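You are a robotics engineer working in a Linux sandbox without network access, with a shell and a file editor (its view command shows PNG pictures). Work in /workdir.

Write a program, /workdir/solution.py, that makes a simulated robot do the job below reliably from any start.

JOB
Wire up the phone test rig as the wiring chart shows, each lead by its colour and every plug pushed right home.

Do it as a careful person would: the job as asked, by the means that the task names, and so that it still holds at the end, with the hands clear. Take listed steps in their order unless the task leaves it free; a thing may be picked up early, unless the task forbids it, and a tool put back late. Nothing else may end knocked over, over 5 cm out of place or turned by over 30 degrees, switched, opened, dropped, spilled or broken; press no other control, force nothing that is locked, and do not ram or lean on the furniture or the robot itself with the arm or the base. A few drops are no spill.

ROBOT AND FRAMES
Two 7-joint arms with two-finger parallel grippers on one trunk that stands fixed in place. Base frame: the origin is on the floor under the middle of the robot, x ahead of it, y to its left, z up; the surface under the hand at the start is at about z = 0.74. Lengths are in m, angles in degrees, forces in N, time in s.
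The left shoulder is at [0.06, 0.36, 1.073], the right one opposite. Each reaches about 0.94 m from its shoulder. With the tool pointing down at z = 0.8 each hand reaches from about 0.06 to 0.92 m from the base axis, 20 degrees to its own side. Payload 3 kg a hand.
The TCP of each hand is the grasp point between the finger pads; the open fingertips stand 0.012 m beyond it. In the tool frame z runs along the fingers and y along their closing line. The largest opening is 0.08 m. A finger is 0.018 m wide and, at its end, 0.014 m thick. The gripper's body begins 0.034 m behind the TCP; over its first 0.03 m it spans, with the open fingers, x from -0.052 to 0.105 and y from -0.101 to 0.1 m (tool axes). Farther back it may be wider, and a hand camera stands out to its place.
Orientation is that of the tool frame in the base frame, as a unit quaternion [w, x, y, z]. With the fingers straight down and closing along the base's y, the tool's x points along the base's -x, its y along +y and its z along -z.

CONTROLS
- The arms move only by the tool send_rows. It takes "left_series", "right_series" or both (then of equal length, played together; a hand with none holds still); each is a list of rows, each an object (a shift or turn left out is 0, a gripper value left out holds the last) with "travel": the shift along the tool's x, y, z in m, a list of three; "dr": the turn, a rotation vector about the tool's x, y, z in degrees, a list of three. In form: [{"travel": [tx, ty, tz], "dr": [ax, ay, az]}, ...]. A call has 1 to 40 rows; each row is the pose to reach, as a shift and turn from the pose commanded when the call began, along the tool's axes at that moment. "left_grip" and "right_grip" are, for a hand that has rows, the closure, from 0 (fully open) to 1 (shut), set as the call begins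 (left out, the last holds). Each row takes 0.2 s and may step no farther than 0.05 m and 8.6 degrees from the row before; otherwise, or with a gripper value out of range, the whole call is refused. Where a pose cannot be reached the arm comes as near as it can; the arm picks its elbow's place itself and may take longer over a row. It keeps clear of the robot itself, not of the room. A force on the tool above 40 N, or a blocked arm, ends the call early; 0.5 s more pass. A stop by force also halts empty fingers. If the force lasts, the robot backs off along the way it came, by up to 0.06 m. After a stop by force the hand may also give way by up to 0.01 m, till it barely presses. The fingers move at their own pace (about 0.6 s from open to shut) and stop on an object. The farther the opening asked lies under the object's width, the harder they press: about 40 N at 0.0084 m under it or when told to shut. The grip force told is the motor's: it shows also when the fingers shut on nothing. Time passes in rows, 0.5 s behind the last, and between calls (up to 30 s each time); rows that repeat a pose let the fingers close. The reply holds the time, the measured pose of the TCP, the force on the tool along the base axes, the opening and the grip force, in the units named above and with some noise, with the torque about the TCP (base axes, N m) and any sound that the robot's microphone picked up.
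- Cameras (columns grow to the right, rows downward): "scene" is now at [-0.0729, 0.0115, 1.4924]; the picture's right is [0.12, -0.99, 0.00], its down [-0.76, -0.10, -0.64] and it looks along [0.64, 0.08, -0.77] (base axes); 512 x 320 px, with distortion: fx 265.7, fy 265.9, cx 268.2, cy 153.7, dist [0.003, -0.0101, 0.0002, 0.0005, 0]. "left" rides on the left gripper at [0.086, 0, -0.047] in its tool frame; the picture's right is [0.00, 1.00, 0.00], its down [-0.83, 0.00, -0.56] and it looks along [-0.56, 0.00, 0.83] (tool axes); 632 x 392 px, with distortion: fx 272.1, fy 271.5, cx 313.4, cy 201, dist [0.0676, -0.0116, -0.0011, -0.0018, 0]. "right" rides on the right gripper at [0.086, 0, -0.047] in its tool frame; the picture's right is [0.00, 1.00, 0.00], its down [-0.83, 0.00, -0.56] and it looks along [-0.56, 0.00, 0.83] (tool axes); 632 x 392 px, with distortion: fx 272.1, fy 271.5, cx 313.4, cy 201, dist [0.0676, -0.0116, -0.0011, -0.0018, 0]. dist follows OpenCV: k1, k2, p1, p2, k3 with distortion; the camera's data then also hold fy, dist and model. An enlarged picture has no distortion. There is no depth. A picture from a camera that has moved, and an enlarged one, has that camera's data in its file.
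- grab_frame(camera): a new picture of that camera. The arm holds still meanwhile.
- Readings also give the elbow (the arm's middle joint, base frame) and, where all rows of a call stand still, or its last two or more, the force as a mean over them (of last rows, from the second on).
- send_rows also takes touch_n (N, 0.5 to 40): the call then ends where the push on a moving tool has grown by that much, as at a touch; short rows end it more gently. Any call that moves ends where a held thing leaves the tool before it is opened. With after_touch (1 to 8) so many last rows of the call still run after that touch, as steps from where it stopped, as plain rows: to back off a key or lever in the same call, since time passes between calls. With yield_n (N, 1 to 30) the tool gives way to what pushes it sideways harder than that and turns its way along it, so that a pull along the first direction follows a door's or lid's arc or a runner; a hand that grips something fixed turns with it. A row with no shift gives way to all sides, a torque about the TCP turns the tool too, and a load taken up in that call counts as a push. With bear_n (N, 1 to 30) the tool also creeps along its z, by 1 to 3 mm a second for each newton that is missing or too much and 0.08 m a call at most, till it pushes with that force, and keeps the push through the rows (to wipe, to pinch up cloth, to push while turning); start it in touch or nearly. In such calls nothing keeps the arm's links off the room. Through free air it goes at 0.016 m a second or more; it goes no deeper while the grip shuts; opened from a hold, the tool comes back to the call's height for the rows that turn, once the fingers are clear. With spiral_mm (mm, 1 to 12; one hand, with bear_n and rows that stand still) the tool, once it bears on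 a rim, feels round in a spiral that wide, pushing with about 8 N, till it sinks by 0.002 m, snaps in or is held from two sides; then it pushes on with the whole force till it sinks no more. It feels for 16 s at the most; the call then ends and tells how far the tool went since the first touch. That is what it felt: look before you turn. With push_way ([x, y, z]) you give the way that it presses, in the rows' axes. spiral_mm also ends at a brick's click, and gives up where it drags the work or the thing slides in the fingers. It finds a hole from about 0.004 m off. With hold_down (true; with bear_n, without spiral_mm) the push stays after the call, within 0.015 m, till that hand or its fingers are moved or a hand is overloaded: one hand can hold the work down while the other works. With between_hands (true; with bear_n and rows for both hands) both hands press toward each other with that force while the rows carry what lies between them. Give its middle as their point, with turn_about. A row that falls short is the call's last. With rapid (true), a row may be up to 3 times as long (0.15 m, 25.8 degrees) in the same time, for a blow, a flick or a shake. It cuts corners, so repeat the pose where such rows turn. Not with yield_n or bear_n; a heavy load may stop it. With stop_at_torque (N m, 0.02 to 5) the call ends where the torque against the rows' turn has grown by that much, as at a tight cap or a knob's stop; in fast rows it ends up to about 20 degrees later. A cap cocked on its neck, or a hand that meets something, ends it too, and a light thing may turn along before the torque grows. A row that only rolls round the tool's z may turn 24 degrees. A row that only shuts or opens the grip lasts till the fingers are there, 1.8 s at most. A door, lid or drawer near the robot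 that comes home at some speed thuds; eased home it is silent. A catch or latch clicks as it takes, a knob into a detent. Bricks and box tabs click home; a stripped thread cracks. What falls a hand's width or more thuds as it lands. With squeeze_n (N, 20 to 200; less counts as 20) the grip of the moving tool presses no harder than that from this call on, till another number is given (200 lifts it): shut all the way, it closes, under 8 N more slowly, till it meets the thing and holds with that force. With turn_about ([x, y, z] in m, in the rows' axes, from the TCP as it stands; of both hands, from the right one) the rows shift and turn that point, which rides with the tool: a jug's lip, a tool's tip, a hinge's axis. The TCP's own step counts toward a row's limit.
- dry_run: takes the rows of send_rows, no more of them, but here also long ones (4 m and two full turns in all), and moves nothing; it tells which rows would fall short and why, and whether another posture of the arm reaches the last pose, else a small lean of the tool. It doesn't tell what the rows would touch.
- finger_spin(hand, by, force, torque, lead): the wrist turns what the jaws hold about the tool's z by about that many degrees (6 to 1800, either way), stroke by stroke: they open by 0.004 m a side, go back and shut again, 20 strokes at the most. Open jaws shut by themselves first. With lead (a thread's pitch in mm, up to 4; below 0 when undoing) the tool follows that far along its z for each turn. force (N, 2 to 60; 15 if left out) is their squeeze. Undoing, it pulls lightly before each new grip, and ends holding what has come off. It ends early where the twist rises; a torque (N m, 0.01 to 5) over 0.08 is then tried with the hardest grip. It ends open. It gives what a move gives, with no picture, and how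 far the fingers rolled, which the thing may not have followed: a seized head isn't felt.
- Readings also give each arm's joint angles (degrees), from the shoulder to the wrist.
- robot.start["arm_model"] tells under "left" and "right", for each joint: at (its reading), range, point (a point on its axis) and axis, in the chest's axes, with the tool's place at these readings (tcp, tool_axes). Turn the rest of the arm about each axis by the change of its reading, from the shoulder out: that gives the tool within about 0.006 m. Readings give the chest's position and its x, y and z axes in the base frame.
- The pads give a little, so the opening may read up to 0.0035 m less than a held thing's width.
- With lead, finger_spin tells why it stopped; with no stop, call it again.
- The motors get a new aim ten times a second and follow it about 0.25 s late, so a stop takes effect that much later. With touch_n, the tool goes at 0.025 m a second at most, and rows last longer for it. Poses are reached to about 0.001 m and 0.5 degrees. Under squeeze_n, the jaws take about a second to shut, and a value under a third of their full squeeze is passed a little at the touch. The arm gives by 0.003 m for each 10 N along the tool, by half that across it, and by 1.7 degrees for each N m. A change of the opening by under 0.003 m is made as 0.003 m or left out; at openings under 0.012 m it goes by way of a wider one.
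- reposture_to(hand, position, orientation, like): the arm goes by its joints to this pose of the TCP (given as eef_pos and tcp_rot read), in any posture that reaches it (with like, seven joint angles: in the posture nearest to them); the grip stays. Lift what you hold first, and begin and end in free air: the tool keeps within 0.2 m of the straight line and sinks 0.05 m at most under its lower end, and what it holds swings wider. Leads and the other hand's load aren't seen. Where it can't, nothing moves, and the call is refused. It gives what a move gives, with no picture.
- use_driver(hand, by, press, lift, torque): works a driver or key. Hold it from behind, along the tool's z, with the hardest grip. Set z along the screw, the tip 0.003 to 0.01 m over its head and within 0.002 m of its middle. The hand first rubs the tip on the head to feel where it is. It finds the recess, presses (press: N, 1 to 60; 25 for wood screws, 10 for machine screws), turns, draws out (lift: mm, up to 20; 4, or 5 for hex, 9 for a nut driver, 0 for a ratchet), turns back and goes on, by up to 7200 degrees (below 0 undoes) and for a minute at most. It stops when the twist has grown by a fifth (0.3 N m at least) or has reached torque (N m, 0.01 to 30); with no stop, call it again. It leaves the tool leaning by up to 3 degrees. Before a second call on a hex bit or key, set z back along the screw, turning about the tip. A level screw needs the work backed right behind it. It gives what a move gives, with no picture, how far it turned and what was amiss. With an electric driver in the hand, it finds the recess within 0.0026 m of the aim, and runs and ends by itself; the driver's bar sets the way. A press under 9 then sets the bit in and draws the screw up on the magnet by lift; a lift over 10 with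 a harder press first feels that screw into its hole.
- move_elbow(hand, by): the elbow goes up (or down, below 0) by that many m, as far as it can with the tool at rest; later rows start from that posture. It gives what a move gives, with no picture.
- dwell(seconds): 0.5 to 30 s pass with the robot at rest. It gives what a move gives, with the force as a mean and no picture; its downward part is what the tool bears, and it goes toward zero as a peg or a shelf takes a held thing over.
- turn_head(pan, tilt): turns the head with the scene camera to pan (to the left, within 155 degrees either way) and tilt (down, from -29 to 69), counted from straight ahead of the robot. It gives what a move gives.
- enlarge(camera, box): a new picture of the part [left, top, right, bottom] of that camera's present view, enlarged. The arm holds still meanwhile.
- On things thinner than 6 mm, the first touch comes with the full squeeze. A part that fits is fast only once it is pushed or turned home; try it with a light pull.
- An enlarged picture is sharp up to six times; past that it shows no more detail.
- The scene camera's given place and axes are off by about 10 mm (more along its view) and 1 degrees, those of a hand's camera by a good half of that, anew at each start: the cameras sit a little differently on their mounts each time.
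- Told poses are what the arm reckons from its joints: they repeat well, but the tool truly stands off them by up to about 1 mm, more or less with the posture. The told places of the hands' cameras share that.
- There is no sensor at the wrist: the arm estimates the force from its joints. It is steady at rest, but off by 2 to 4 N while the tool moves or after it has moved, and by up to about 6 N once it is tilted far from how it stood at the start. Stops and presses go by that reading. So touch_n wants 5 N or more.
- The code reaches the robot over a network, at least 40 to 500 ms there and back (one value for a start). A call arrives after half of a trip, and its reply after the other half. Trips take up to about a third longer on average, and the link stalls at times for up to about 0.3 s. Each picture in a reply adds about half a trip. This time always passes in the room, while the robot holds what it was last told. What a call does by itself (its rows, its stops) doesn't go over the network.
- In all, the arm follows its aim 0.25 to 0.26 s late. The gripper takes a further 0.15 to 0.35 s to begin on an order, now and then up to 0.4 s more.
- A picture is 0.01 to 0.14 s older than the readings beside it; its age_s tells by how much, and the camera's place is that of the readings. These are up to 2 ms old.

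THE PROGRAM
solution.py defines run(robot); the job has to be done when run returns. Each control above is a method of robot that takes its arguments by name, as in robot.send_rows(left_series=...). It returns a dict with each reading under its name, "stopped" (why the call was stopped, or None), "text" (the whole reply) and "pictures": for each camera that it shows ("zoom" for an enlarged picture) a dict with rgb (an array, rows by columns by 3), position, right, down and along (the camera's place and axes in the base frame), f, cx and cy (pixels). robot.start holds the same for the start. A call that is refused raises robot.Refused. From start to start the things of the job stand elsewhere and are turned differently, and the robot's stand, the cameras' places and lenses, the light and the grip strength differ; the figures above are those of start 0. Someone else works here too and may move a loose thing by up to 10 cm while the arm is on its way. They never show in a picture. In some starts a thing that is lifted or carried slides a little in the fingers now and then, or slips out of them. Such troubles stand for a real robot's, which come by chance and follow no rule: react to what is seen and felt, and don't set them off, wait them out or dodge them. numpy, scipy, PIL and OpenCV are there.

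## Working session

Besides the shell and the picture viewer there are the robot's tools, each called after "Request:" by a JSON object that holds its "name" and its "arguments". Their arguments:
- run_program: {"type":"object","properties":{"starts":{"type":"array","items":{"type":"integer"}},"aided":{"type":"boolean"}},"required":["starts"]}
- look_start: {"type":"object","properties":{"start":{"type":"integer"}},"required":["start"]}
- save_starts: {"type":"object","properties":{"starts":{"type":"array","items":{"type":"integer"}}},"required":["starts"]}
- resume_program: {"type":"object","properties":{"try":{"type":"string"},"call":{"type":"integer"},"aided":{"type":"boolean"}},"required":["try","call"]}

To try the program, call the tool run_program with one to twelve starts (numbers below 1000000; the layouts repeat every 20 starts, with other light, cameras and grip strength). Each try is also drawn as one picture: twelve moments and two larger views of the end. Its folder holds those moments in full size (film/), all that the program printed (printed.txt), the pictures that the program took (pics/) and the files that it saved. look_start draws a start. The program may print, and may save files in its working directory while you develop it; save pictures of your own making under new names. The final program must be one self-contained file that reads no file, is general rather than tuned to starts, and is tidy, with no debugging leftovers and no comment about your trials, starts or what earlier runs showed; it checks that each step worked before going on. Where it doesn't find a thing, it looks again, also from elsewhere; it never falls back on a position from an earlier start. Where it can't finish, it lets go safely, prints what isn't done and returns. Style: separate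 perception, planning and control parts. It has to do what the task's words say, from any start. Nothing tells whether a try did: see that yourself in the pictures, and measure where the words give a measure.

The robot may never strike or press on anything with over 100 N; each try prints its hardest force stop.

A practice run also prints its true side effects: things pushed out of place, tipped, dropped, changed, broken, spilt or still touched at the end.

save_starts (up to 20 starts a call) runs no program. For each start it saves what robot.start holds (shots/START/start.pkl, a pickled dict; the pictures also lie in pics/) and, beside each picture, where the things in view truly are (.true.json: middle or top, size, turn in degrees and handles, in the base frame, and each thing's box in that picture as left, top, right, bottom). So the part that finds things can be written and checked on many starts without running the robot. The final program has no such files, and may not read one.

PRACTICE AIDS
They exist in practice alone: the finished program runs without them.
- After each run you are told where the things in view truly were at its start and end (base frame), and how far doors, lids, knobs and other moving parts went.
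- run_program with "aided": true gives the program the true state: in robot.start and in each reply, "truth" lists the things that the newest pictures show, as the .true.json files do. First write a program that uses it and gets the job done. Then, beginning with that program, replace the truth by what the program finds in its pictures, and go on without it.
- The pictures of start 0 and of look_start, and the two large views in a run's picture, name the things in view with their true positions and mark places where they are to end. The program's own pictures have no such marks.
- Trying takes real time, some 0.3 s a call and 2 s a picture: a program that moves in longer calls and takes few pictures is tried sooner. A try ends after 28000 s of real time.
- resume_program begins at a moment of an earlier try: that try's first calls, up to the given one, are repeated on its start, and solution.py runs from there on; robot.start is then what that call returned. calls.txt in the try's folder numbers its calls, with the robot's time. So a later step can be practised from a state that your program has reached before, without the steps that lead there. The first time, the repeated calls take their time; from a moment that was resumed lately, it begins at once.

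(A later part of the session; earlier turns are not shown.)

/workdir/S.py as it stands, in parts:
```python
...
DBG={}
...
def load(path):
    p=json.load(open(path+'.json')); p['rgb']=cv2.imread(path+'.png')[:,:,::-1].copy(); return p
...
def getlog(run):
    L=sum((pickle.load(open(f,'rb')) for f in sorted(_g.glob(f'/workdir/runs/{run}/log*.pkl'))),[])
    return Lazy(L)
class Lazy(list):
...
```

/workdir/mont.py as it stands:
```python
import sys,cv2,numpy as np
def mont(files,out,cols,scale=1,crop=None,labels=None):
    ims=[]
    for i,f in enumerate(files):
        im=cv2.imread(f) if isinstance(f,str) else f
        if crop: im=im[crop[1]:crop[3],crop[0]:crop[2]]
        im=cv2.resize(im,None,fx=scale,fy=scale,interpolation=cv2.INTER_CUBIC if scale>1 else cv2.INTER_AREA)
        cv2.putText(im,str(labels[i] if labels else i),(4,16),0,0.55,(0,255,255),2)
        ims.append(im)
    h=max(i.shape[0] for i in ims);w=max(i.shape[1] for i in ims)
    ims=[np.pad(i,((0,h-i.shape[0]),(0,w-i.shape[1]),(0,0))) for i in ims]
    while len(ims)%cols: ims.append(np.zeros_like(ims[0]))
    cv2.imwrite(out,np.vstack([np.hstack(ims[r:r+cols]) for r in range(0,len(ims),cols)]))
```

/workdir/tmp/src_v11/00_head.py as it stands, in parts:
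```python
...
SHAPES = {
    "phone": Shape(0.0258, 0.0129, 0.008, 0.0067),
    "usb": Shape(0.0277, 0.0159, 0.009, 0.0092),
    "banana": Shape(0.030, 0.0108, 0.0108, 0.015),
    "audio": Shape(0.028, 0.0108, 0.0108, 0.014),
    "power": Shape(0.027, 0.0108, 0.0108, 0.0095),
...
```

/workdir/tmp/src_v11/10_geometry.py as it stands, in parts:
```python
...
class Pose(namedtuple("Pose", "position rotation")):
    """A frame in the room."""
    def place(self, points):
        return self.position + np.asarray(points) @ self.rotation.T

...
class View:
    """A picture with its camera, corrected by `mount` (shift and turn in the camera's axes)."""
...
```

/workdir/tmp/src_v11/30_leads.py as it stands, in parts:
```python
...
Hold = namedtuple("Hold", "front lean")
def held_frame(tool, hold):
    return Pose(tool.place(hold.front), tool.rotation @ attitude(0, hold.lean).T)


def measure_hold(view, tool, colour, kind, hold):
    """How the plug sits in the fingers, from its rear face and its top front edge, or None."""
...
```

```bash
cd /workdir && cat > t46.py <<'E'
# collect all sightings with truth
from S import *
import glob,os
D=pickle.load(open('tmp/sights.pkl','rb')) if os.path.exists('tmp/sights.pkl') else []
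have={d['run'] for d in D}
for f in sorted(glob.glob('runs/*/log0.pkl')):
    run=f.split('/')[1]
    if run in have or run<'018': continue
    L=list(getlog(run))
    for n,l in enumerate(L):
        if l['tag']=='sight' and l.get('truth') and 'hold' in l:
            c=[t for t in l['truth'] if t['name'].endswith('plug') and np.linalg.norm(np.array(t['centre'])-l['pose'][0])<0.024]
            if c: t=min(c,key=lambda t:abs(t['centre'][1]-l['pose'][0][1])); D.append({**l,'truth':t,'run':run,'n':n,'second':L[n-1]['tag']=='sight'})
pickle.dump(D,open('tmp/sights.pkl','wb')); print(len(D))
E
python3 t46.py; cat > t47.py <<'E'
from S import *
import sys
D=Lazy(pickle.load(open('tmp/sights.pkl','rb'))); R=[]; ims=[]
for i in range(len(D)):
    l=D[i]; t=l['truth']; c,k=t['name'].split()[:2]; tool=Pose(*l['pose']); h0=Hold(*l['hold']); v=View(l['pic'],l['mount']); s=SHAPES[k]
    h=measure_hold(v,tool,c,k,h0); d=DBG['hold']
    tilt=90-t.get('tilt',90); half=(0.009+s.length+s.tip)/2
    f0=held_frame(tool,h0); dc=np.array(t['centre'])-f0.place([s.tip-half,0,0])
    e=1000*(held_frame(tool,h).place([s.tip-half,0,0])-t['centre']) if h else np.full(3,np.nan)
    bad=abs(abs(d['pitch'])-tilt)>3.5 or abs(e[2])>1.3 or h is None
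    R.append([abs(d['pitch'])-tilt,*e])
    if bad: print(i,l['run'][:3]+l['run'][9:],l['n'],'2nd'*l['second'],c[0],k[:3],f"L{h0.lean:.0f} tilt{tilt} dz{dc[2]*1000:.1f} dx{dc[0]*1000:.1f}| p{d['pitch']:.1f} up{d['up']:.1f} sx{d['shift'][0]:.1f} q{d['q']:.2f} e{d['edge']:.2f} ez{e[2]:.1f}")
R=np.array(R); print(len(R),np.nanmedian(R,0),np.nanmedian(abs(R),0))
E
python3 t47.py
```

```text
336
24 01814 73  w pho L16 tilt0 dz-0.3 dx-1.2| p0.5 up1.2 sx-1.6 q0.58 e1.00 ez1.6
31 01815 39  b ban L16 tilt0 dz0.5 dx0.2| p1.5 up-1.4 sx2.3 q0.68 e0.62 ez-1.5
34 01815 68  b pho L28 tilt-3 dz-0.3 dx-0.9| p4.0 up-1.5 sx1.3 q0.73 e0.84 ez-0.3
38 01815 123  y usb L16 tilt-4 dz-0.9 dx-1.0| p7.8 up-3.1 sx-0.1 q0.59 e0.99 ez-0.3
43 01816 64  b usb L24 tilt0 dz0.5 dx0.6| p0.2 up-1.0 sx1.0 q0.73 e0.99 ez-1.4
73 0182 46  y usb L16 tilt0 dz0.1 dx-1.3| p4.2 up-1.4 sx0.7 q0.63 e1.00 ez-0.5
90 0183 127  y usb L16 tilt0 dz-0.8 dx-1.6| p4.0 up-1.8 sx-1.7 q0.60 e0.98 ez-0.0
121 0189 124  w pho L16 tilt-3 dz-0.4 dx-0.7| p3.2 up-1.5 sx-0.9 q0.60 e1.00 ez-0.4
127 02661 65  b ban L28 tilt5 dz1.5 dx-0.8| p0.2 up1.8 sx6.4 q0.60 e0.81 ez0.3
135 02670 47  y usb L20 tilt-4 dz0.3 dx0.7| p3.8 up-0.4 sx1.4 q0.59 e0.96 ez0.2
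142 02670 154  b usb L24 tilt-4 dz-1.2 dx-1.6| p3.0 up0.5 sx-0.2 q0.65 e0.98 ez2.4
143 02670 161  b pho L16 tilt-3 dz-0.4 dx-3.2| p4.0 up-0.6 sx-2.0 q0.76 e0.57 ez0.6
157 02678 39  r ban L16 tilt-2 dz-0.3 dx-0.5| p2.2 up-1.3 sx-0.3 q0.60 e0.70 ez-0.3
158 02678 48  b ban L16 tilt-2 dz0.7 dx1.5| p2.5 up-0.8 sx4.8 q0.68 e0.65 ez-0.8
166 028110 36  y usb L16 tilt0 dz0.7 dx-0.6| p4.8 up-1.9 sx-1.5 q0.67 e1.00 ez-1.5
177 028130 85  y pow L28 tilt13 dz2.9 dx0.2| p5.8 up-0.5 sx-0.0 q0.59 e0.80 ez-2.0
187 028150 72  y pow L28 tilt-1 dz0.9 dx3.2| p-1.8 up-0.4 sx4.0 q0.68 e0.82 ez-1.7
197 02890 36  y usb L16 tilt0 dz0.3 dx0.2| p4.5 up-1.8 sx-2.5 q0.58 e0.97 ez-1.0
207 02890 178  b pho L16 tilt-6 dz-1.9 dx0.2| p6.0 up-3.3 sx1.3 q0.81 e0.82 ez-0.1
216 03015 67  w usb L16 tilt-4 dz-0.1 dx-0.0| p3.2 up-1.0 sx-0.4 q0.56 e1.00 ez-0.1
218 03016 67  w usb L16 tilt9 dz2.0 dx-0.7| p0.5 up4.3 sx-1.4 q0.68 e1.00 ez2.4
229 03212 129  w usb L16 tilt3 dz3.4 dx-1.6| p0.0 up-5.5 sx-2.9 q0.36 e0.17 eznan
240 033110 83 2nd w pho L26 tilt4 dz-1.5 dx4.4| p6.8 up0.3 sx-2.2 q0.49 e0.57 ez3.2
253 033130 96  r ban L16 tilt0 dz-0.4 dx0.4| p0.0 up1.1 sx-0.8 q0.58 e0.79 ez1.5
257 033130 130  b pho L16 tilt0 dz-0.3 dx-0.2| p-0.2 up1.1 sx0.2 q0.79 e0.97 ez1.4
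259 033150 79  y usb L16 tilt-26 dz-4.8 dx1.0| p5.2 up-3.7 sx6.9 q0.44 e0.72 eznan
264 033150 171  b ban L16 tilt-2 dz0.3 dx-0.7| p3.2 up-1.2 sx1.9 q0.73 e0.43 ez-0.5
269 033150 216 2nd y usb L30 tilt7 dz-2.8 dx8.6| p0.0 up0.7 sx-6.6 q0.56 e0.00 ez3.6
271 033150 280  w pho L16 tilt10 dz2.9 dx-1.1| p2.2 up5.9 sx2.4 q0.51 e0.93 eznan
272 033150 289  w pho L16 tilt11 dz3.7 dx-0.5| p2.2 up6.5 sx3.0 q0.47 e0.59 eznan
273 033150 298  w pho L16 tilt11 dz2.4 dx-0.1| p3.2 up5.7 sx2.9 q0.46 e0.60 eznan
274 033150 308  w pho L28 tilt10 dz3.1 dx1.7| p5.5 up4.5 sx2.0 q0.59 e0.68 ez2.5
275 033150 309 2nd w pho L22 tilt20 dz-3.7 dx-0.3| p2.2 up2.2 sx6.6 q0.58 e0.67 ez6.3
277 033150 325  w pho L16 tilt10 dz3.0 dx-1.0| p3.2 up6.1 sx6.1 q0.49 e0.64 eznan
278 033150 333  w pho L16 tilt12 dz3.4 dx-0.0| p-4.0 up5.9 sx6.8 q0.51 e0.63 eznan
279 033150 348  w pho L28 tilt12 dz2.9 dx3.6| p2.5 up5.5 sx6.1 q0.62 e0.96 ez3.1
280 033150 349 2nd w pho L26 tilt25 dz-3.9 dx-0.2| p7.0 up-0.4 sx3.9 q0.54 e0.62 ez5.0
281 033150 362  w pho L16 tilt15 dz3.6 dx-1.1| p3.8 up6.4 sx4.7 q0.56 e0.61 ez3.6
282 033150 363 2nd w pho L12 tilt19 dz-2.4 dx-3.0| p11.5 up-0.0 sx0.5 q0.59 e0.62 ez4.7
283 033150 376  w pho L16 tilt15 dz4.4 dx-0.4| p3.5 up6.3 sx4.6 q0.60 e0.63 ez2.6
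284 033150 377 2nd w pho L12 tilt19 dz-2.9 dx-2.4| p10.8 up-0.3 sx0.8 q0.60 e0.60 ez4.8
285 033150 400  w pho L16 tilt9 dz2.1 dx-0.6| p3.0 up6.4 sx1.7 q0.54 e0.62 ez4.9
286 033150 401 2nd w pho L13 tilt12 dz-4.5 dx-1.4| p2.5 up5.1 sx0.2 q0.50 e0.65 eznan
287 033150 408  w pho L16 tilt10 dz2.6 dx-0.5| p3.8 up5.6 sx6.5 q0.47 e0.58 eznan
298 03370 36  w usb L28 tilt1 dz0.2 dx-1.0| p1.2 up1.7 sx-7.1 q0.52 e0.74 ez1.8
299 03370 37 2nd w usb L27 tilt2 dz-1.9 dx4.1| p4.2 up0.4 sx-2.4 q0.50 e0.72 ez3.3
300 03370 49  w usb L28 tilt6 dz1.5 dx-2.4| p-0.5 up3.1 sx-1.9 q0.71 e0.78 ez1.4
301 03370 50 2nd w usb L28 tilt5 dz-2.0 dx-1.6| p1.5 up-0.2 sx-1.2 q0.70 e0.71 ez2.2
303 03370 85  y usb L16 tilt0 dz0.5 dx-1.6| p4.2 up-1.5 sx-1.9 q0.59 e0.96 ez-1.0
307 03370 122  b ban L24 tilt0 dz-0.0 dx-1.5| p-0.8 up2.0 sx-3.6 q0.69 e0.75 ez1.8
308 03370 130  b usb L24 tilt0 dz0.4 dx-2.7| p0.5 up1.9 sx1.0 q0.72 e0.98 ez1.6
311 03370 186  w pho L16 tilt-3 dz-0.2 dx-1.5| p3.0 up-0.4 sx-2.0 q0.56 e1.00 ez0.5
317 03390 90 2nd w pho L27 tilt3 dz-1.2 dx4.3| p6.5 up-0.0 sx-3.4 q0.55 e0.43 ez2.5
334 03391 101  w pho L16 tilt-3 dz-0.3 dx0.1| p3.0 up-0.5 sx-0.3 q0.59 e1.00 ez0.4
336 [ 0.25    0.2497  0.1854 -0.0613] [0.5    0.6239 0.4197 0.3893]
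```

```bash
cd /workdir && ls && wc -l src/* solution.py && cmp solution.py tmp/solution_v10_final.py && cat mk.sh
```

```text
S.py
__pycache__
an.py
body1.py
dev.py
devlib.py
devwrap.py
e6.py
e7.py
ed.py
exp1.py
exp2.py
exp3.py
exp4.py
exp5.py
exp6.py
force.py
hv.py
kin.py
lay.py
lg.sh
mk.sh
mkres.py
mkres2.py
mont.py
p2.py
pics
ps.py
pv.py
res.py
runs
shots
show.py
sock.py
solution.py
src
start0
sv.py
t1.py
t10.py
t11.py
t12.py
t13.py
t14.py
t15.py
t16.py
t17.py
t18.py
t19.py
t2.py
t20.py
t21.py
t22.py
t23.py
t24.py
t25.py
t26.py
t27.py
t28.py
t29.py
t3.py
t30.py
t31.py
t32.py
t33.py
t34.py
t35.py
t36.py
t37.py
t38.py
t39.py
t4.py
t40.py
t41.py
t42.py
t43.py
t44.py
t45.py
t46.py
t47.py
t5.py
t6.py
t7.py
t8.py
t9.py
tidy.py
tmp
    73 src/00_head.py
   131 src/10_geometry.py
   138 src/20_rig.py
    61 src/25_chart.py
   362 src/30_leads.py
    74 src/35_posture.py
   389 src/40_plan.py
   646 src/50_control.py
  1834 solution.py
  3708 total
#!/bin/bash
# dev build: ./mk.sh [extra.py] ; final build: ./mk.sh final
cd /workdir
if [ "$1" = final ]; then cat src/*.py | grep -v '^ *DEBUG(' > solution.py; else cat src/*.py $1 devwrap.py > solution.py; fi
python3 -m py_compile solution.py && wc -l solution.py
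```

```bash
cd /workdir && cat src/00_head.py src/10_*.py
```

```text
"""Wires up the phone test rig as its wiring chart shows.

The program reads the chart, calibrates each hand's camera on the rig's sockets, and then plugs in one
end of a lead after the other: find it, take it, measure it in the fingers, aim it, push it home.
"""
from collections import namedtuple

import cv2
import numpy as np
from scipy import ndimage
from scipy.optimize import least_squares, linear_sum_assignment
from scipy.spatial.transform import Rotation

# ======================================================================
# The shapes of the things
# ======================================================================

TABLE_Z = 0.74
SOCKET_HEIGHT = 0.0355
METER_HEIGHT = 0.078

# The sockets from left to right, as on the chart; the offset is along the row from the meter's middle.
Socket = namedtuple("Socket", "name kind offset hand")
SOCKETS = [
    Socket("blue phone", "phone", 0.2982, "left"),
    Socket("supply USB", "usb", 0.2176, "left"),
    Socket("supply OUT+", "banana", 0.1658, "left"),
    Socket("supply OUT-", "banana", 0.124, "left"),
    Socket("meter IN+", "banana", 0.0603, "left"),
    Socket("meter IN-", "banana", 0.0223, "left"),
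    Socket("meter USB A", "usb", -0.020, "right"),
    Socket("meter USB B", "usb", -0.060, "right"),
    Socket("red phone", "phone", -0.1488, "right"),
    Socket("red phone jack", "audio", -0.1756, "right"),
    Socket("speaker AUX", "audio", -0.2405, "right"),
    Socket("speaker DC", "power", -0.2825, "right"),
]

# The lines drawn round a socket: (radius,) or (half width, half height).
SOCKET_OUTLINES = {
    "phone": [(0.0053, 0.0023)],
    "usb": [(0.0072, 0.00335)],
    "banana": [(0.0029,), (0.008,)],
    "audio": [(0.0025,)],
    "power": [(0.0035,)],
}

# The devices: right side and left side from the meter's middle, and height.
DEVICES = [(0.256, 0.338, 0.046), (0.098, 0.245, 0.099), (-0.085, 0.080, 0.080),
           (-0.190, -0.107, 0.045), (-0.304, -0.215, 0.106)]

# A plug's body, and the length of the metal tip before it. A plug's place is the middle of its body's front.
Shape = namedtuple("Shape", "length width height tip")
SHAPES = {
    "phone": Shape(0.0258, 0.0129, 0.008, 0.0067),
    "usb": Shape(0.0277, 0.0159, 0.009, 0.0092),
    "banana": Shape(0.030, 0.0108, 0.0108, 0.015),
    "audio": Shape(0.028, 0.0108, 0.0108, 0.014),
    "power": Shape(0.027, 0.0108, 0.0108, 0.0095),
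}
BOOT_LENGTH = 0.009
CABLE_WIDTH, CABLE_LENGTH = 0.004, 0.35

# How far the body of a round plug sinks into its socket's face when it is home.
SUNK = {"banana": 0.0007, "audio": 0.0002, "power": 0.0003}

# The slope at which a cable comes down from its socket.
CABLE_DROOP = 0.2

# The leads' colours as log(red / green), log(blue / green); white and black have no tint.
TINTS = {"blue": (-0.34, 0.40), "red": (1.0, -0.08), "yellow": (0.2, -1.2), "green": (-0.7, -0.62)}
COLOURS = [*TINTS, "white", "black"]
MAT_TINT = (-0.03, 0.05)


# ======================================================================
# Geometry
# ======================================================================

TOOL_DOWN = np.diag([-1.0, 1.0, -1.0])
EX, EY, EZ = np.eye(3)


class Pose(namedtuple("Pose", "position rotation")):
    """A frame in the room."""

    def place(self, points):
        return self.position + np.asarray(points) @ self.rotation.T

    def local(self, points):
        return (np.asarray(points) - self.position) @ self.rotation

    def shifted(self, shift):
        return Pose(self.position + shift, self.rotation)

    def turn_to(self, other):
        """The rotation vector to the other pose, in this one's axes and in degrees."""
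        return Rotation.from_matrix(self.rotation.T @ other.rotation).as_rotvec(degrees=True)

    def path_to(self, goals, step=0.045, angle=8.0):
        """Poses in even steps from this one, by way of the goals, to the last of them."""
        path = []
        for start, goal in zip([self, *goals], goals):
            shift, twist = goal.position - start.position, start.turn_to(goal)
            count = max(1, int(np.ceil(max(np.linalg.norm(shift) / step, np.linalg.norm(twist) / angle))))
            path += [Pose(start.position + part * shift, start.rotation @ turn(np.radians(part * twist)))
                     for part in np.arange(1, count + 1) / count]
        return path


def attitude(yaw=0.0, lean=0.0):
    """Tool frame with the fingers down, leaning ahead by `lean` towards the heading `yaw`."""
    return Rotation.from_euler("ZY", [yaw, -lean], degrees=True).as_matrix() @ TOOL_DOWN


def heading(yaw):
    return np.stack([np.cos(np.radians(yaw)), np.sin(np.radians(yaw)), 0.0 * yaw], -1)


def yaw_of(way):
    return np.degrees(np.arctan2(way[1], way[0]))


def turn(vector):
    return Rotation.from_rotvec(vector).as_matrix()


def unit(v):
    return v / (np.linalg.norm(v, axis=-1, keepdims=True) + 1e-12)


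def wrap(angle):
    return (angle + 180.0) % 360.0 - 180.0


class View:
    """A picture with its camera, corrected by `mount` (shift and turn in the camera's axes)."""

    def __init__(self, picture, mount=None):
        self.picture = picture
        self.rgb = picture["rgb"]
        self.size = np.array(self.rgb.shape[1::-1])
        self.axes = np.array([picture["right"], picture["down"], picture["along"]], float).T
        self.position = np.array(picture["position"], float)
        if mount is not None:
            self.position = self.position + self.axes @ mount[:3]
            self.axes = self.axes @ turn(mount[3:])
        self.focal = np.array([picture["f"], picture.get("fy", picture["f"])], float)
        self.centre = np.array([picture["cx"], picture["cy"]], float)
        self.dist = np.array(picture.get("dist", np.zeros(5)), float)
        self.hidden = np.zeros(self.rgb.shape[:2], np.uint8)

    def hide(self, *solids):
        """Leaves out what these convex things, given by their corners, cover."""
        for corners in solids:
            cv2.fillConvexPoly(self.hidden, cv2.convexHull(np.rint(self.project(corners)).astype(np.int32)), 1)
        return self

    def project(self, points):
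        local = (np.asarray(points) - self.position) @ self.axes
        depth = np.maximum(local[..., 2], 1e-3)
        x, y = local[..., 0] / depth, local[..., 1] / depth
        if self.dist.any():
            k1, k2, p1, p2, k3 = self.dist
            r2 = np.minimum(x * x + y * y, 3.0)
            radial = 1 + r2 * (k1 + r2 * (k2 + r2 * k3))
            x, y = (x * radial + 2 * p1 * x * y + p2 * (r2 + 2 * x * x),
                    y * radial + p1 * (r2 + 2 * y * y) + 2 * p2 * x * y)
        return np.stack([x, y], -1) * self.focal + self.centre

    def shows(self, points, margin=0):
        pixels = self.project(points)
        inside = ((pixels >= margin) & (pixels <= self.size - 1 - margin)).all(-1)
        column, row = np.moveaxis(np.clip(pixels, 0, self.size - 1).astype(int), -1, 0)
        return inside & (self.hidden[row, column] == 0)

    def sample(self, points):
        """The picture's colours at a two-dimensional grid of points in the room."""
        pixels = self.project(points).astype(np.float32)
        return cv2.remap(self.rgb, pixels[..., 0], pixels[..., 1], cv2.INTER_CUBIC, borderMode=cv2.BORDER_REPLICATE)

    def box_round(self, point, zoom):
        half = self.size / zoom / 2
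        middle = np.clip(self.project(point), half, self.size - half)
        return [int(round(v)) for v in (*(middle - half), *(middle + half))]


def grid(origin, down, right, rows, columns):
    """Points of a plane, `origin` in the middle, for View.sample."""
    i, j = np.mgrid[-rows:rows + 1, -columns:columns + 1]
    return origin + i[..., None] * down + j[..., None] * right


def box_points(low, high, spacing=1.0):
    """Points on the faces of a box, no farther apart than `spacing`."""
    axes = [np.linspace(a, b, int(np.ceil(abs(b - a) / spacing)) + 1) for a, b in zip(low, high)]
    points = np.stack(np.meshgrid(*axes), -1).reshape(-1, 3)
    return points[(np.isclose(points, low) | np.isclose(points, high)).any(1)]


def finger_boxes(opening, margin=0.0):
    """Opposite corners of the two fingers' ends, in the tool's axes."""
    return [((-0.009 - margin, side * (opening / 2 - margin), -0.034),
             (0.009 + margin, side * (opening / 2 + 0.014 + margin), 0.011 + margin)) for side in (1, -1)]
```

```bash
cd /workdir && cat src/30_leads.py
```

```text
# ======================================================================
# Perception: the leads and their plugs
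# ======================================================================

Plug = namedtuple("Plug", "colour kind front yaw score")
TRACE_STEP = 0.004


def tint_of(rgb):
    logs = np.log(rgb.astype(np.float32) + 8)
    return logs[..., [0, 2]] - logs[..., 1:2]


def lightness_of(rgb):
    return np.log(rgb.astype(np.float32).mean(-1) + 8)


def likeness(tint, colour):
    """About 1 for the lead's own tint, 0 for grey, and less for other tints."""
    own = np.array(TINTS[colour], np.float32)
    return (tint @ own - 1.2 * abs(tint @ np.float32([own[1], -own[0]]))) / (own @ own)


def disc(radius):
    return cv2.getStructuringElement(cv2.MORPH_ELLIPSE, (2 * radius + 1, 2 * radius + 1))


class TableMap:
    """The table before the rig as seen from above, in cells of 1 mm, with a share of each lead's colour per cell."""

    STEP, DEPTH, HALF_WIDTH, HEIGHT = 0.001, 0.34, 0.33, TABLE_Z + 0.005

    def __init__(self, view, meter, closeups=()):
        rows, columns = int(self.DEPTH / 2 / self.STEP), int(self.HALF_WIDTH / self.STEP)
        middle = np.array([meter[0] + 0.004 - self.DEPTH / 2, view.position[1], self.HEIGHT])
        self.points = grid(middle, -self.STEP * EX, -self.STEP * EY, rows, columns)
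        self.camera, self.rgb, self.seen = view.position, view.sample(self.points), view.shows(self.points)
        for closeup in closeups:
            shown = closeup.shows(self.points, 2) & self.seen
            if shown.any():
                sharp = closeup.sample(self.points)[shown] + 1.0
                self.rgb[shown] = np.clip(sharp * np.median(self.rgb[shown] / sharp, 0), 0, 255)
        before, beside = meter[0] - self.points[..., 0], abs(self.points[..., 1] - meter[1])
        mat = self.seen & (before > 0.03) & (before < 0.25) & (beside < 0.28)
        tint = tint_of(self.rgb)
        tint -= np.median(tint[mat], 0) - np.float32(MAT_TINT)
        self.bulky = self._dark_patches(tint, mat, (before > 0.008) & (before < 0.265) & (beside > 0.36))
        self.shares = self._colour_shares(tint)
        self.busy, self.on_bench = np.max(list(self.shares.values()), 0) > 0.6, beside < 0.46

    def _dark_patches(self, tint, mat, beside_rig):
        """Boxes on the table round the large black things that stand beside the rig."""
        bright = self.rgb.max(2)
        plain = np.linalg.norm(cv2.blur(tint, (5, 5)), axis=-1) < 0.17
        dark = (bright < 0.52 * np.median(bright[mat])) & plain & self.seen & beside_rig
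        labels, _ = ndimage.label(cv2.morphologyEx(dark.astype(np.uint8), cv2.MORPH_OPEN, np.ones((19, 19))))
        patches = [self.points[window][labels[window] == n] for n, window in enumerate(ndimage.find_objects(labels), 1)]
        return [(patch.min(0), patch.max(0)) for patch in patches if len(patch) > 1000]

    def _colour_shares(self, tint):
        raw = {colour: likeness(tint, colour) for colour in TINTS}
        grey = cv2.cvtColor(self.rgb, cv2.COLOR_RGB2GRAY)
        ground = cv2.medianBlur(grey, 41) + 8.0
        coloured = 2 * np.maximum(np.linalg.norm(tint, axis=-1) - 0.2, 0)
        without_glints = cv2.morphologyEx(self.rgb.max(2), cv2.MORPH_OPEN, disc(3))
        without_lines = cv2.morphologyEx(grey, cv2.MORPH_OPEN, disc(1))
        raw["white"] = np.log((without_lines + 8.0) / ground) / 0.35 - coloured
        raw["black"] = np.log(ground / (without_glints + 8.0)) / 0.65 - coloured
        return {colour: (np.clip(1.5 * share - 0.25, 0, 1) * self.seen).astype(np.float32)
                for colour, share in raw.items()}

    def cells(self, points):
        """Row and column of points in the room."""
        return (self.points[0, 0, :2] - np.asarray(points)[..., :2]) / self.STEP

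    def read(self, layer, points):
        return ndimage.map_coordinates(layer, np.moveaxis(self.cells(points), -1, 0), order=1)

    def find_plugs(self, colour, kind):
        """What may be plugs of this colour and kind, the likeliest first."""
        shape, share = SHAPES[kind], self.shares[colour]
        thick = cv2.GaussianBlur(share, (0, 0), 0.004 / self.STEP)
        labels, _ = ndimage.label((thick > 0.45) & self.on_bench)
        template, plugs = plug_template(shape, self.STEP), []
        for number, window in enumerate(ndimage.find_objects(labels), 1):
            blob = self.points[window][labels[window] == number]
            if not 25 < len(blob) < 2500:
                continue
            reach = int(np.ptp(blob[:, :2], axis=0).max() / 2 / self.STEP) + 3
            for yaw in range(-180, 180, 6):
                ahead, left = heading(yaw), heading(yaw + 90)
                patch = grid(blob.mean(0), -self.STEP * ahead, -self.STEP * left,
                             template.shape[0] // 2 + reach, template.shape[1] // 2 + reach)
                scores = cv2.matchTemplate(self.read(share, patch), template, cv2.TM_CCORR)
                i, j, score = best_match(scores)
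                front = blob.mean(0) + (shape.length / 2 - i * self.STEP) * ahead - j * self.STEP * left
                plugs.append(Plug(colour, kind, np.r_[front[:2], TABLE_Z + shape.height / 2], float(yaw), score))
        return [self._weigh_cable(plug) for plug in distinct([plug for plug in plugs if plug.score > 0.4])]

    def _weigh_cable(self, plug):
        """A find is turned round where its cable leaves the other end, and counts for less where it has none."""
        turned = plug._replace(front=plug.front - SHAPES[plug.kind].length * heading(plug.yaw), yaw=wrap(plug.yaw + 180))
        behind, before = (min(len(self.trace_cable(way, 0.06)) / 12, 1.0) for way in (plug, turned))
        plug, cable = (turned, before) if before > behind + 0.3 else (plug, behind)
        return plug._replace(score=plug.score * (0.6 + 0.4 * cable))

    def _at_height(self, points, heights):
        """The points at these heights that the camera sees in line with the given ones."""
        rays = np.asarray(points) - self.camera
        return self.camera + rays * ((heights - self.camera[2]) / rays[..., 2])[..., None]

    def behind(self, points, width):
        """Which cells a band of this width along the points covers, as the camera sees it."""
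        cells = np.rint(self.cells(self._at_height(points, self.HEIGHT))[:, ::-1]).astype(np.int32)
        return cv2.polylines(np.zeros(self.seen.shape, np.uint8), [cells], False, 1, round(width / self.STEP)) > 0

    def trace_cable(self, plug, length=0.14):
        """Points on the map along the plug's cable, from its boot on. It runs on in arcs, also under other cables."""
        boot = plug.front - (SHAPES[plug.kind].length + BOOT_LENGTH) * heading(plug.yaw)
        own = self.shares[plug.colour]
        likely = cv2.GaussianBlur(np.maximum(own, 0.25 * self.busy.astype(np.float32)), (0, 0), 0.8)
        kinks, bends = np.mgrid[-15:16:3, -6:6.1:0.75].reshape(2, -1, 1)
        yaws, weights = kinks + bends * np.arange(13), np.linspace(0.11, 0.044, 13)
        path, yaw, sure = [self._at_height(boot, self.HEIGHT)], plug.yaw + 180, 1
        while len(path) * TRACE_STEP < length and len(path) < sure + 15:
            arcs = path[-1] + np.cumsum(TRACE_STEP / 2 * heading(yaw + yaws), axis=1)
            scores = self.read(likely, arcs) @ weights
            best = np.argmax(scores - (0.004 * abs(kinks[:, 0]) + 0.012 * abs(bends[:, 0])) * scores.max())
            if scores[best] < 0.1:
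                break
            yaw += yaws[best, 2]
            path.append(arcs[best, 1])
            if self.read(own, arcs[best, :3]).mean() > 0.4:
                sure = len(path)
        return np.array(path[:sure])

    def hanging_cable(self, plug):
        """Points in the air along the cable of a plug that is in its socket."""
        path = self.trace_cable(plug)
        unseen = path[-1] - TRACE_STEP * np.arange(1, 16 - len(path))[:, None] * EX
        path = np.vstack([path, unseen])
        return self._at_height(path, plug.front[2] - CABLE_DROOP * TRACE_STEP * np.arange(len(path)))

    def encloses(self, ends, plug):
        """Whether the plug lies inside the loop of the lead with these two ends."""
        loop = np.vstack([self.trace_cable(end, CABLE_LENGTH / 2) for end in ends])
        hull = cv2.convexHull(loop[:, :2].astype(np.float32))
        points = plug.front - np.array([[0.01], [0.03], [0.05]]) * heading(plug.yaw)
        return any(cv2.pointPolygonTest(hull, tuple(point[:2]), False) > 0 for point in points)

    def runs_under(self, plug, colour):
        """Whether the plug's cable passes under the lead of this colour where the two first meet."""
        path, other = ndimage.zoom(self.trace_cable(plug), (4, 1), order=1), self.shares[colour]
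        meetings, _ = ndimage.label(self.read(cv2.dilate(other, disc(4)), path) > 0.5)
        covered = self.read(other - self.shares[plug.colour], path) > 0.4
        return (covered & (meetings == 1)).sum() > 2

    def far_end(self, plug, kind):
        """About where the plug at the other end of this one's cable is, with a score of 0, or None."""
        path = self.trace_cable(plug, CABLE_LENGTH + 0.04)
        if len(path) * TRACE_STEP < 0.25:
            return None
        boot, way = path[-10], unit(path[-10] - path[-14])
        front = boot + (SHAPES[kind].length + BOOT_LENGTH) * way
        return Plug(plug.colour, kind, np.r_[front[:2], TABLE_Z + SHAPES[kind].height / 2], yaw_of(way), 0.0)


def plug_template(shape, step):
    """Weights, round the body's middle and with the tip up, that sum to 1 over a plug with its cable."""
    back, side = np.mgrid[-36:37, -14:15] * step
    side, half = abs(side), shape.length / 2
    body = (abs(back) < half) & (side < shape.width / 2)
    cable = (back >= half) & (back < half + 0.016) & (side < 0.0025)
    around = ~body & (abs(back) < half + 0.004) & (side < shape.width / 2 + 0.004) & ~((back > 0) & (side < 0.004))
    beside = (back > half + 0.002) & (back < half + 0.016) & (side > 0.005) & (side < 0.009)
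    before = (back < -half - 0.003) & (back > -half - shape.tip - 0.008) & (side < 0.003)
    parts = ((body, 0.75), (cable, 0.25), (around, -0.6), (beside, -0.2), (before, -0.15))
    return sum(part * weight / part.sum() for part, weight in parts).astype(np.float32)


def middle_of(plug):
    return plug.front - SHAPES[plug.kind].length / 2 * heading(plug.yaw)


def overlaps(plug, other):
    gap = (middle_of(plug) - middle_of(other)) @ turn(np.radians(other.yaw) * EZ)
    return abs(gap[0]) < 0.022 and abs(gap[1]) < 0.009


def distinct(plugs):
    """The best of each group of finds that lie in the same place."""
    kept = []
    for plug in sorted(plugs, key=lambda plug: -plug.score):
        if not any(overlaps(plug, other) for other in kept):
            kept.append(plug)
    return kept


def body_points(shape):
    """Points whose hull is the plug's body, in its own axes: x ahead, z up, the front at 0."""
    angles = np.radians(np.arange(0, 360, 10))
    ring, edge = np.c_[np.cos(angles), np.sin(angles)], 0.0015
    if shape.width == shape.height:
        radius = shape.width / 2
        sections = [(0.0, radius * ring), (0.0008 - shape.length, radius * ring), (-shape.length, (radius - 0.0008) * ring)]
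    else:
        core = np.sign(ring + 1e-9) * [shape.width / 2 - edge, shape.height / 2 - edge]
        sections = [(x, core + edge * np.cos(angle) * ring) for angle in np.radians([0, 30, 60, 90])
                    for x in (edge * (np.sin(angle) - 1), edge * (1 - np.sin(angle)) - shape.length)]
    return np.vstack([np.c_[np.full(len(section), x), section] for x, section in sections])


def outline(view, points, count=90):
    """The silhouette of the points' hull, evenly spaced: mixing weights for the points, and outward normals."""
    pixels = view.project(points)
    hull = cv2.convexHull(pixels.astype(np.float32), returnPoints=False).ravel()
    sides = pixels[np.roll(hull, -1)] - pixels[hull]
    lengths = np.linalg.norm(sides, axis=1) + 1e-9
    ends = np.cumsum(lengths)
    at = (np.arange(count) + 0.5) / count * ends[-1]
    side = np.searchsorted(ends, at)
    part = 1 - (ends[side] - at) / lengths[side]
    weights = np.zeros((count, len(points)))
    weights[np.arange(count), hull[side]] = 1 - part
    weights[np.arange(count), np.roll(hull, -1)[side]] = part
    normals = unit(sides[side] @ [[0, -1], [1, 0]])
    return weights, normals * np.sign((normals * (weights @ pixels - pixels.mean(0))).sum())


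class OutlineFit:
    """Fits the silhouette of a plug's body to the edges of a picture."""

    def __init__(self, view, colour, points, dark_ground=False):
        self.view, self.points = view, points
        light = lightness_of(view.rgb)
        if colour in TINTS:
            own = np.array(TINTS[colour], np.float32)
            signed, either_way = tint_of(view.rgb) @ own / (own @ own) / 0.3, light / 1.2
        elif colour == "white":
            signed, either_way = light / 0.25, light / 1.2
        else:
            signed, either_way = (0 * light, light / 0.2) if dark_ground else (-light / 0.3, light / 1.2)
        self.layers = cv2.GaussianBlur(np.dstack([signed, either_way]), (0, 0), 0.8)

    def _edges(self, pixels, normals, reach):
        """Edge strength from 0 to 1 along each normal, in steps of half a pixel."""
        along = np.arange(-2 * reach - 4, 2 * reach + 5) / 2
        at = (pixels[:, None] + normals[:, None] * along[:, None]).astype(np.float32)
        values = cv2.remap(self.layers, at[..., 0], at[..., 1], cv2.INTER_LINEAR, borderMode=cv2.BORDER_REPLICATE)
        fall = values[:, :-8] - values[:, 8:]
        strength = np.maximum(fall[..., 0], 0) + abs(fall[..., 1])
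        peak = np.maximum(ndimage.maximum_filter1d(strength, 13, axis=1), 1.0)
        return strength / peak

    def run(self, place, start, spread, steps=11):
        """The values within `spread` of `start` for which `place(points, values)` fits best, and how well (0 to 1)."""
        values, spread, quality = np.array(start, float), np.array(spread, float), 0.0
        lattice = np.stack(np.meshgrid(*[np.linspace(-1, 1, steps)] * len(values)), -1).reshape(-1, len(values))
        for shrink in (1.0, 0.5, 0.25, 0.12, 0.05):
            weights, normals = outline(self.view, place(self.points, values))
            rim = weights @ self.points
            pixels = self.view.project(place(rim, values))
            moves = np.array([((self.view.project(place(rim, values + 0.01 * shift)) - pixels) * normals).sum(1) * 100
                              for shift in np.diag(spread * shrink)])
            reach = int(abs(moves).sum(0).max()) + 2
            edges = self._edges(pixels, normals, reach)
            edges = ndimage.gaussian_filter1d(edges, max(1.0, 2 * np.abs(moves).max(0).mean() / steps), axis=1)
            index = np.rint(2 * (lattice @ moves + reach)).astype(int)
            scores = edges[np.arange(len(rim)), index].mean(1) - 0.004 * (lattice ** 2).sum(1)
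            values += lattice[scores.argmax()] * spread * shrink
            quality = float(scores.max())
        return values, quality


def refit_plug(view, plug):
    """The level plug's place as this closer picture shows it, with the fit's quality as its score."""
    shape, middle = SHAPES[plug.kind], middle_of(plug)

    def place(points, values):
        return middle + [*values[:2], 0] + (points + shape.length / 2 * EX) @ turn(np.radians(values[2]) * EZ).T

    fit = OutlineFit(view, plug.colour, body_points(shape))
    values, quality = fit.run(place, [0, 0, plug.yaw], [0.008, 0.008, 12], steps=27)
    return plug._replace(front=place(np.zeros(3), values), yaw=wrap(values[2]), score=quality)


def fit_as(view, plug, kind):
    """The plug on the table, taken to be of this kind."""
    return refit_plug(view, plug._replace(kind=kind, front=np.r_[plug.front[:2], TABLE_Z + SHAPES[kind].height / 2]))


def match_ends(finds, places):
    """Shares out a lead's plugs, each fitted once for each socket at these places. Yields a socket's index and its plug.

    The wider shape is favoured, as a narrower one also fits a part of it. Like plugs keep their order from left to right.
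    """
    costs = [[5 * (fit.front[1] - place[1]) ** 2 - fit.score - 20 * SHAPES[fit.kind].width for fit, place in zip(fits, places)]
             for fits in finds]
    for find, socket in zip(*linear_sum_assignment(np.reshape(costs, (-1, len(places))))):
        if finds[find][socket].score > 0.5:
            yield socket, finds[find][socket]


def measure_seat(view, colour, kind, place):
    """How far the plug stands out of its socket, or None if it isn't there."""
    fit, home = OutlineFit(view, colour, body_points(SHAPES[kind])), place + SUNK.get(kind, 0.0) * EX
    shift, quality = fit.run(lambda points, values: home + points + [*values, 0], [-0.004, 0], [0.006, 0.002], steps=29)
    DEBUG("seat", colour=colour, kind=kind, shift=shift * 1000, q=quality)
    return -shift[0] if quality > 0.4 else None


def out_of_line(outs):
    """Which of a row of sockets have plugs that stand out further than the rest. This shows a much finer gap."""
    row = {k: out for k, out in outs.items() if out is not None}
    return {k for k, out in row.items() if len(row) > 4 and out > np.median(list(row.values())) + 0.0005}


# How a plug sits in the fingers: its front in the tool's axes, and the tool's lean at which it is level.
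Hold = namedtuple("Hold", "front lean")


def held_frame(tool, hold):
    return Pose(tool.place(hold.front), tool.rotation @ attitude(0, hold.lean).T)


def measure_hold(view, tool, colour, kind, hold):
    """How the plug sits in the fingers, from its rear face and its top front edge, or None."""
    shape, frame = SHAPES[kind], held_frame(tool, hold)
    points, back = body_points(shape), shape.length * EX
    fit = OutlineFit(view, colour, points[points[:, 0] < 0.002 - shape.length], dark_ground=True)
    shift, quality = fit.run(lambda rim, values: frame.place(rim + values), np.zeros(3), [0.006, 0.002, 0.005], steps=25)

    # The face's size tells little about its distance, least where its bevel makes it look small; its direction counts.
    camera, rear = frame.local(view.position), shift - back
    slid = min(0.4 * shift[0], shift[0] / 2, shift[0] + 0.0015)
    rear = camera + (rear - camera) * (slid - back[0] - camera[0]) / (rear[0] - camera[0])
    rear_top = view.project(frame.place(fit.points + shift))

    up = unit(view.project(frame.place(0.001 * EZ)) - view.project(frame.position))
    colours = cv2.GaussianBlur(np.log(view.rgb.astype(np.float32) + 12), (0, 0), 1.0)
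    own = np.median(np.log(view.sample(frame.place(0.8 * (fit.points + back) + shift - back)[None])[0] + 12.0), 0)
    pitches, scores = np.arange(-12, 12.1, 0.25), []
    for pitch in pitches:
        front = frame.place(rear + (points[points[:, 0] > -0.002] + back) @ turn(-np.radians(pitch) * EY).T)
        weights, normals = outline(view, front)
        top = normals @ up > 0.75
        pixels, normals = view.project(weights[top] @ front), normals[top]
        inner, outer = (cv2.remap(colours, *(pixels + way * normals).T[:, None].astype(np.float32), cv2.INTER_LINEAR)[0]
                        for way in (-1.5, 1.5))
        clear = (pixels @ up).max() > (rear_top @ up).max() + 5
        alike = ((inner - own).std(1) < max(0.5 * own.std(), 0.1)) & ((inner - own).mean(1) > -0.5)
        scores.append((np.tanh(np.linalg.norm(inner - outer, axis=1) / 0.5) * alike).mean() * clear)

    # Seen straight from behind, the front edge is hidden, and a faint match tells nothing.
    evidence = np.where(np.array(scores) > 0.2, scores, 0.0)
    pitch = pitches[((evidence + 0.2) * np.exp(-0.5 * (pitches / 8) ** 2)).argmax()]
    DEBUG("hold", shift=shift * 1000, q=quality, up=rear[2] * 1000, pitch=pitch, edge=max(scores))
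    if quality < 0.4 + 20 * abs(rear[2]):
        return None
    return Hold(tool.local(frame.place(rear + turn(-np.radians(pitch) * EY) @ back)), hold.lean - pitch)
```

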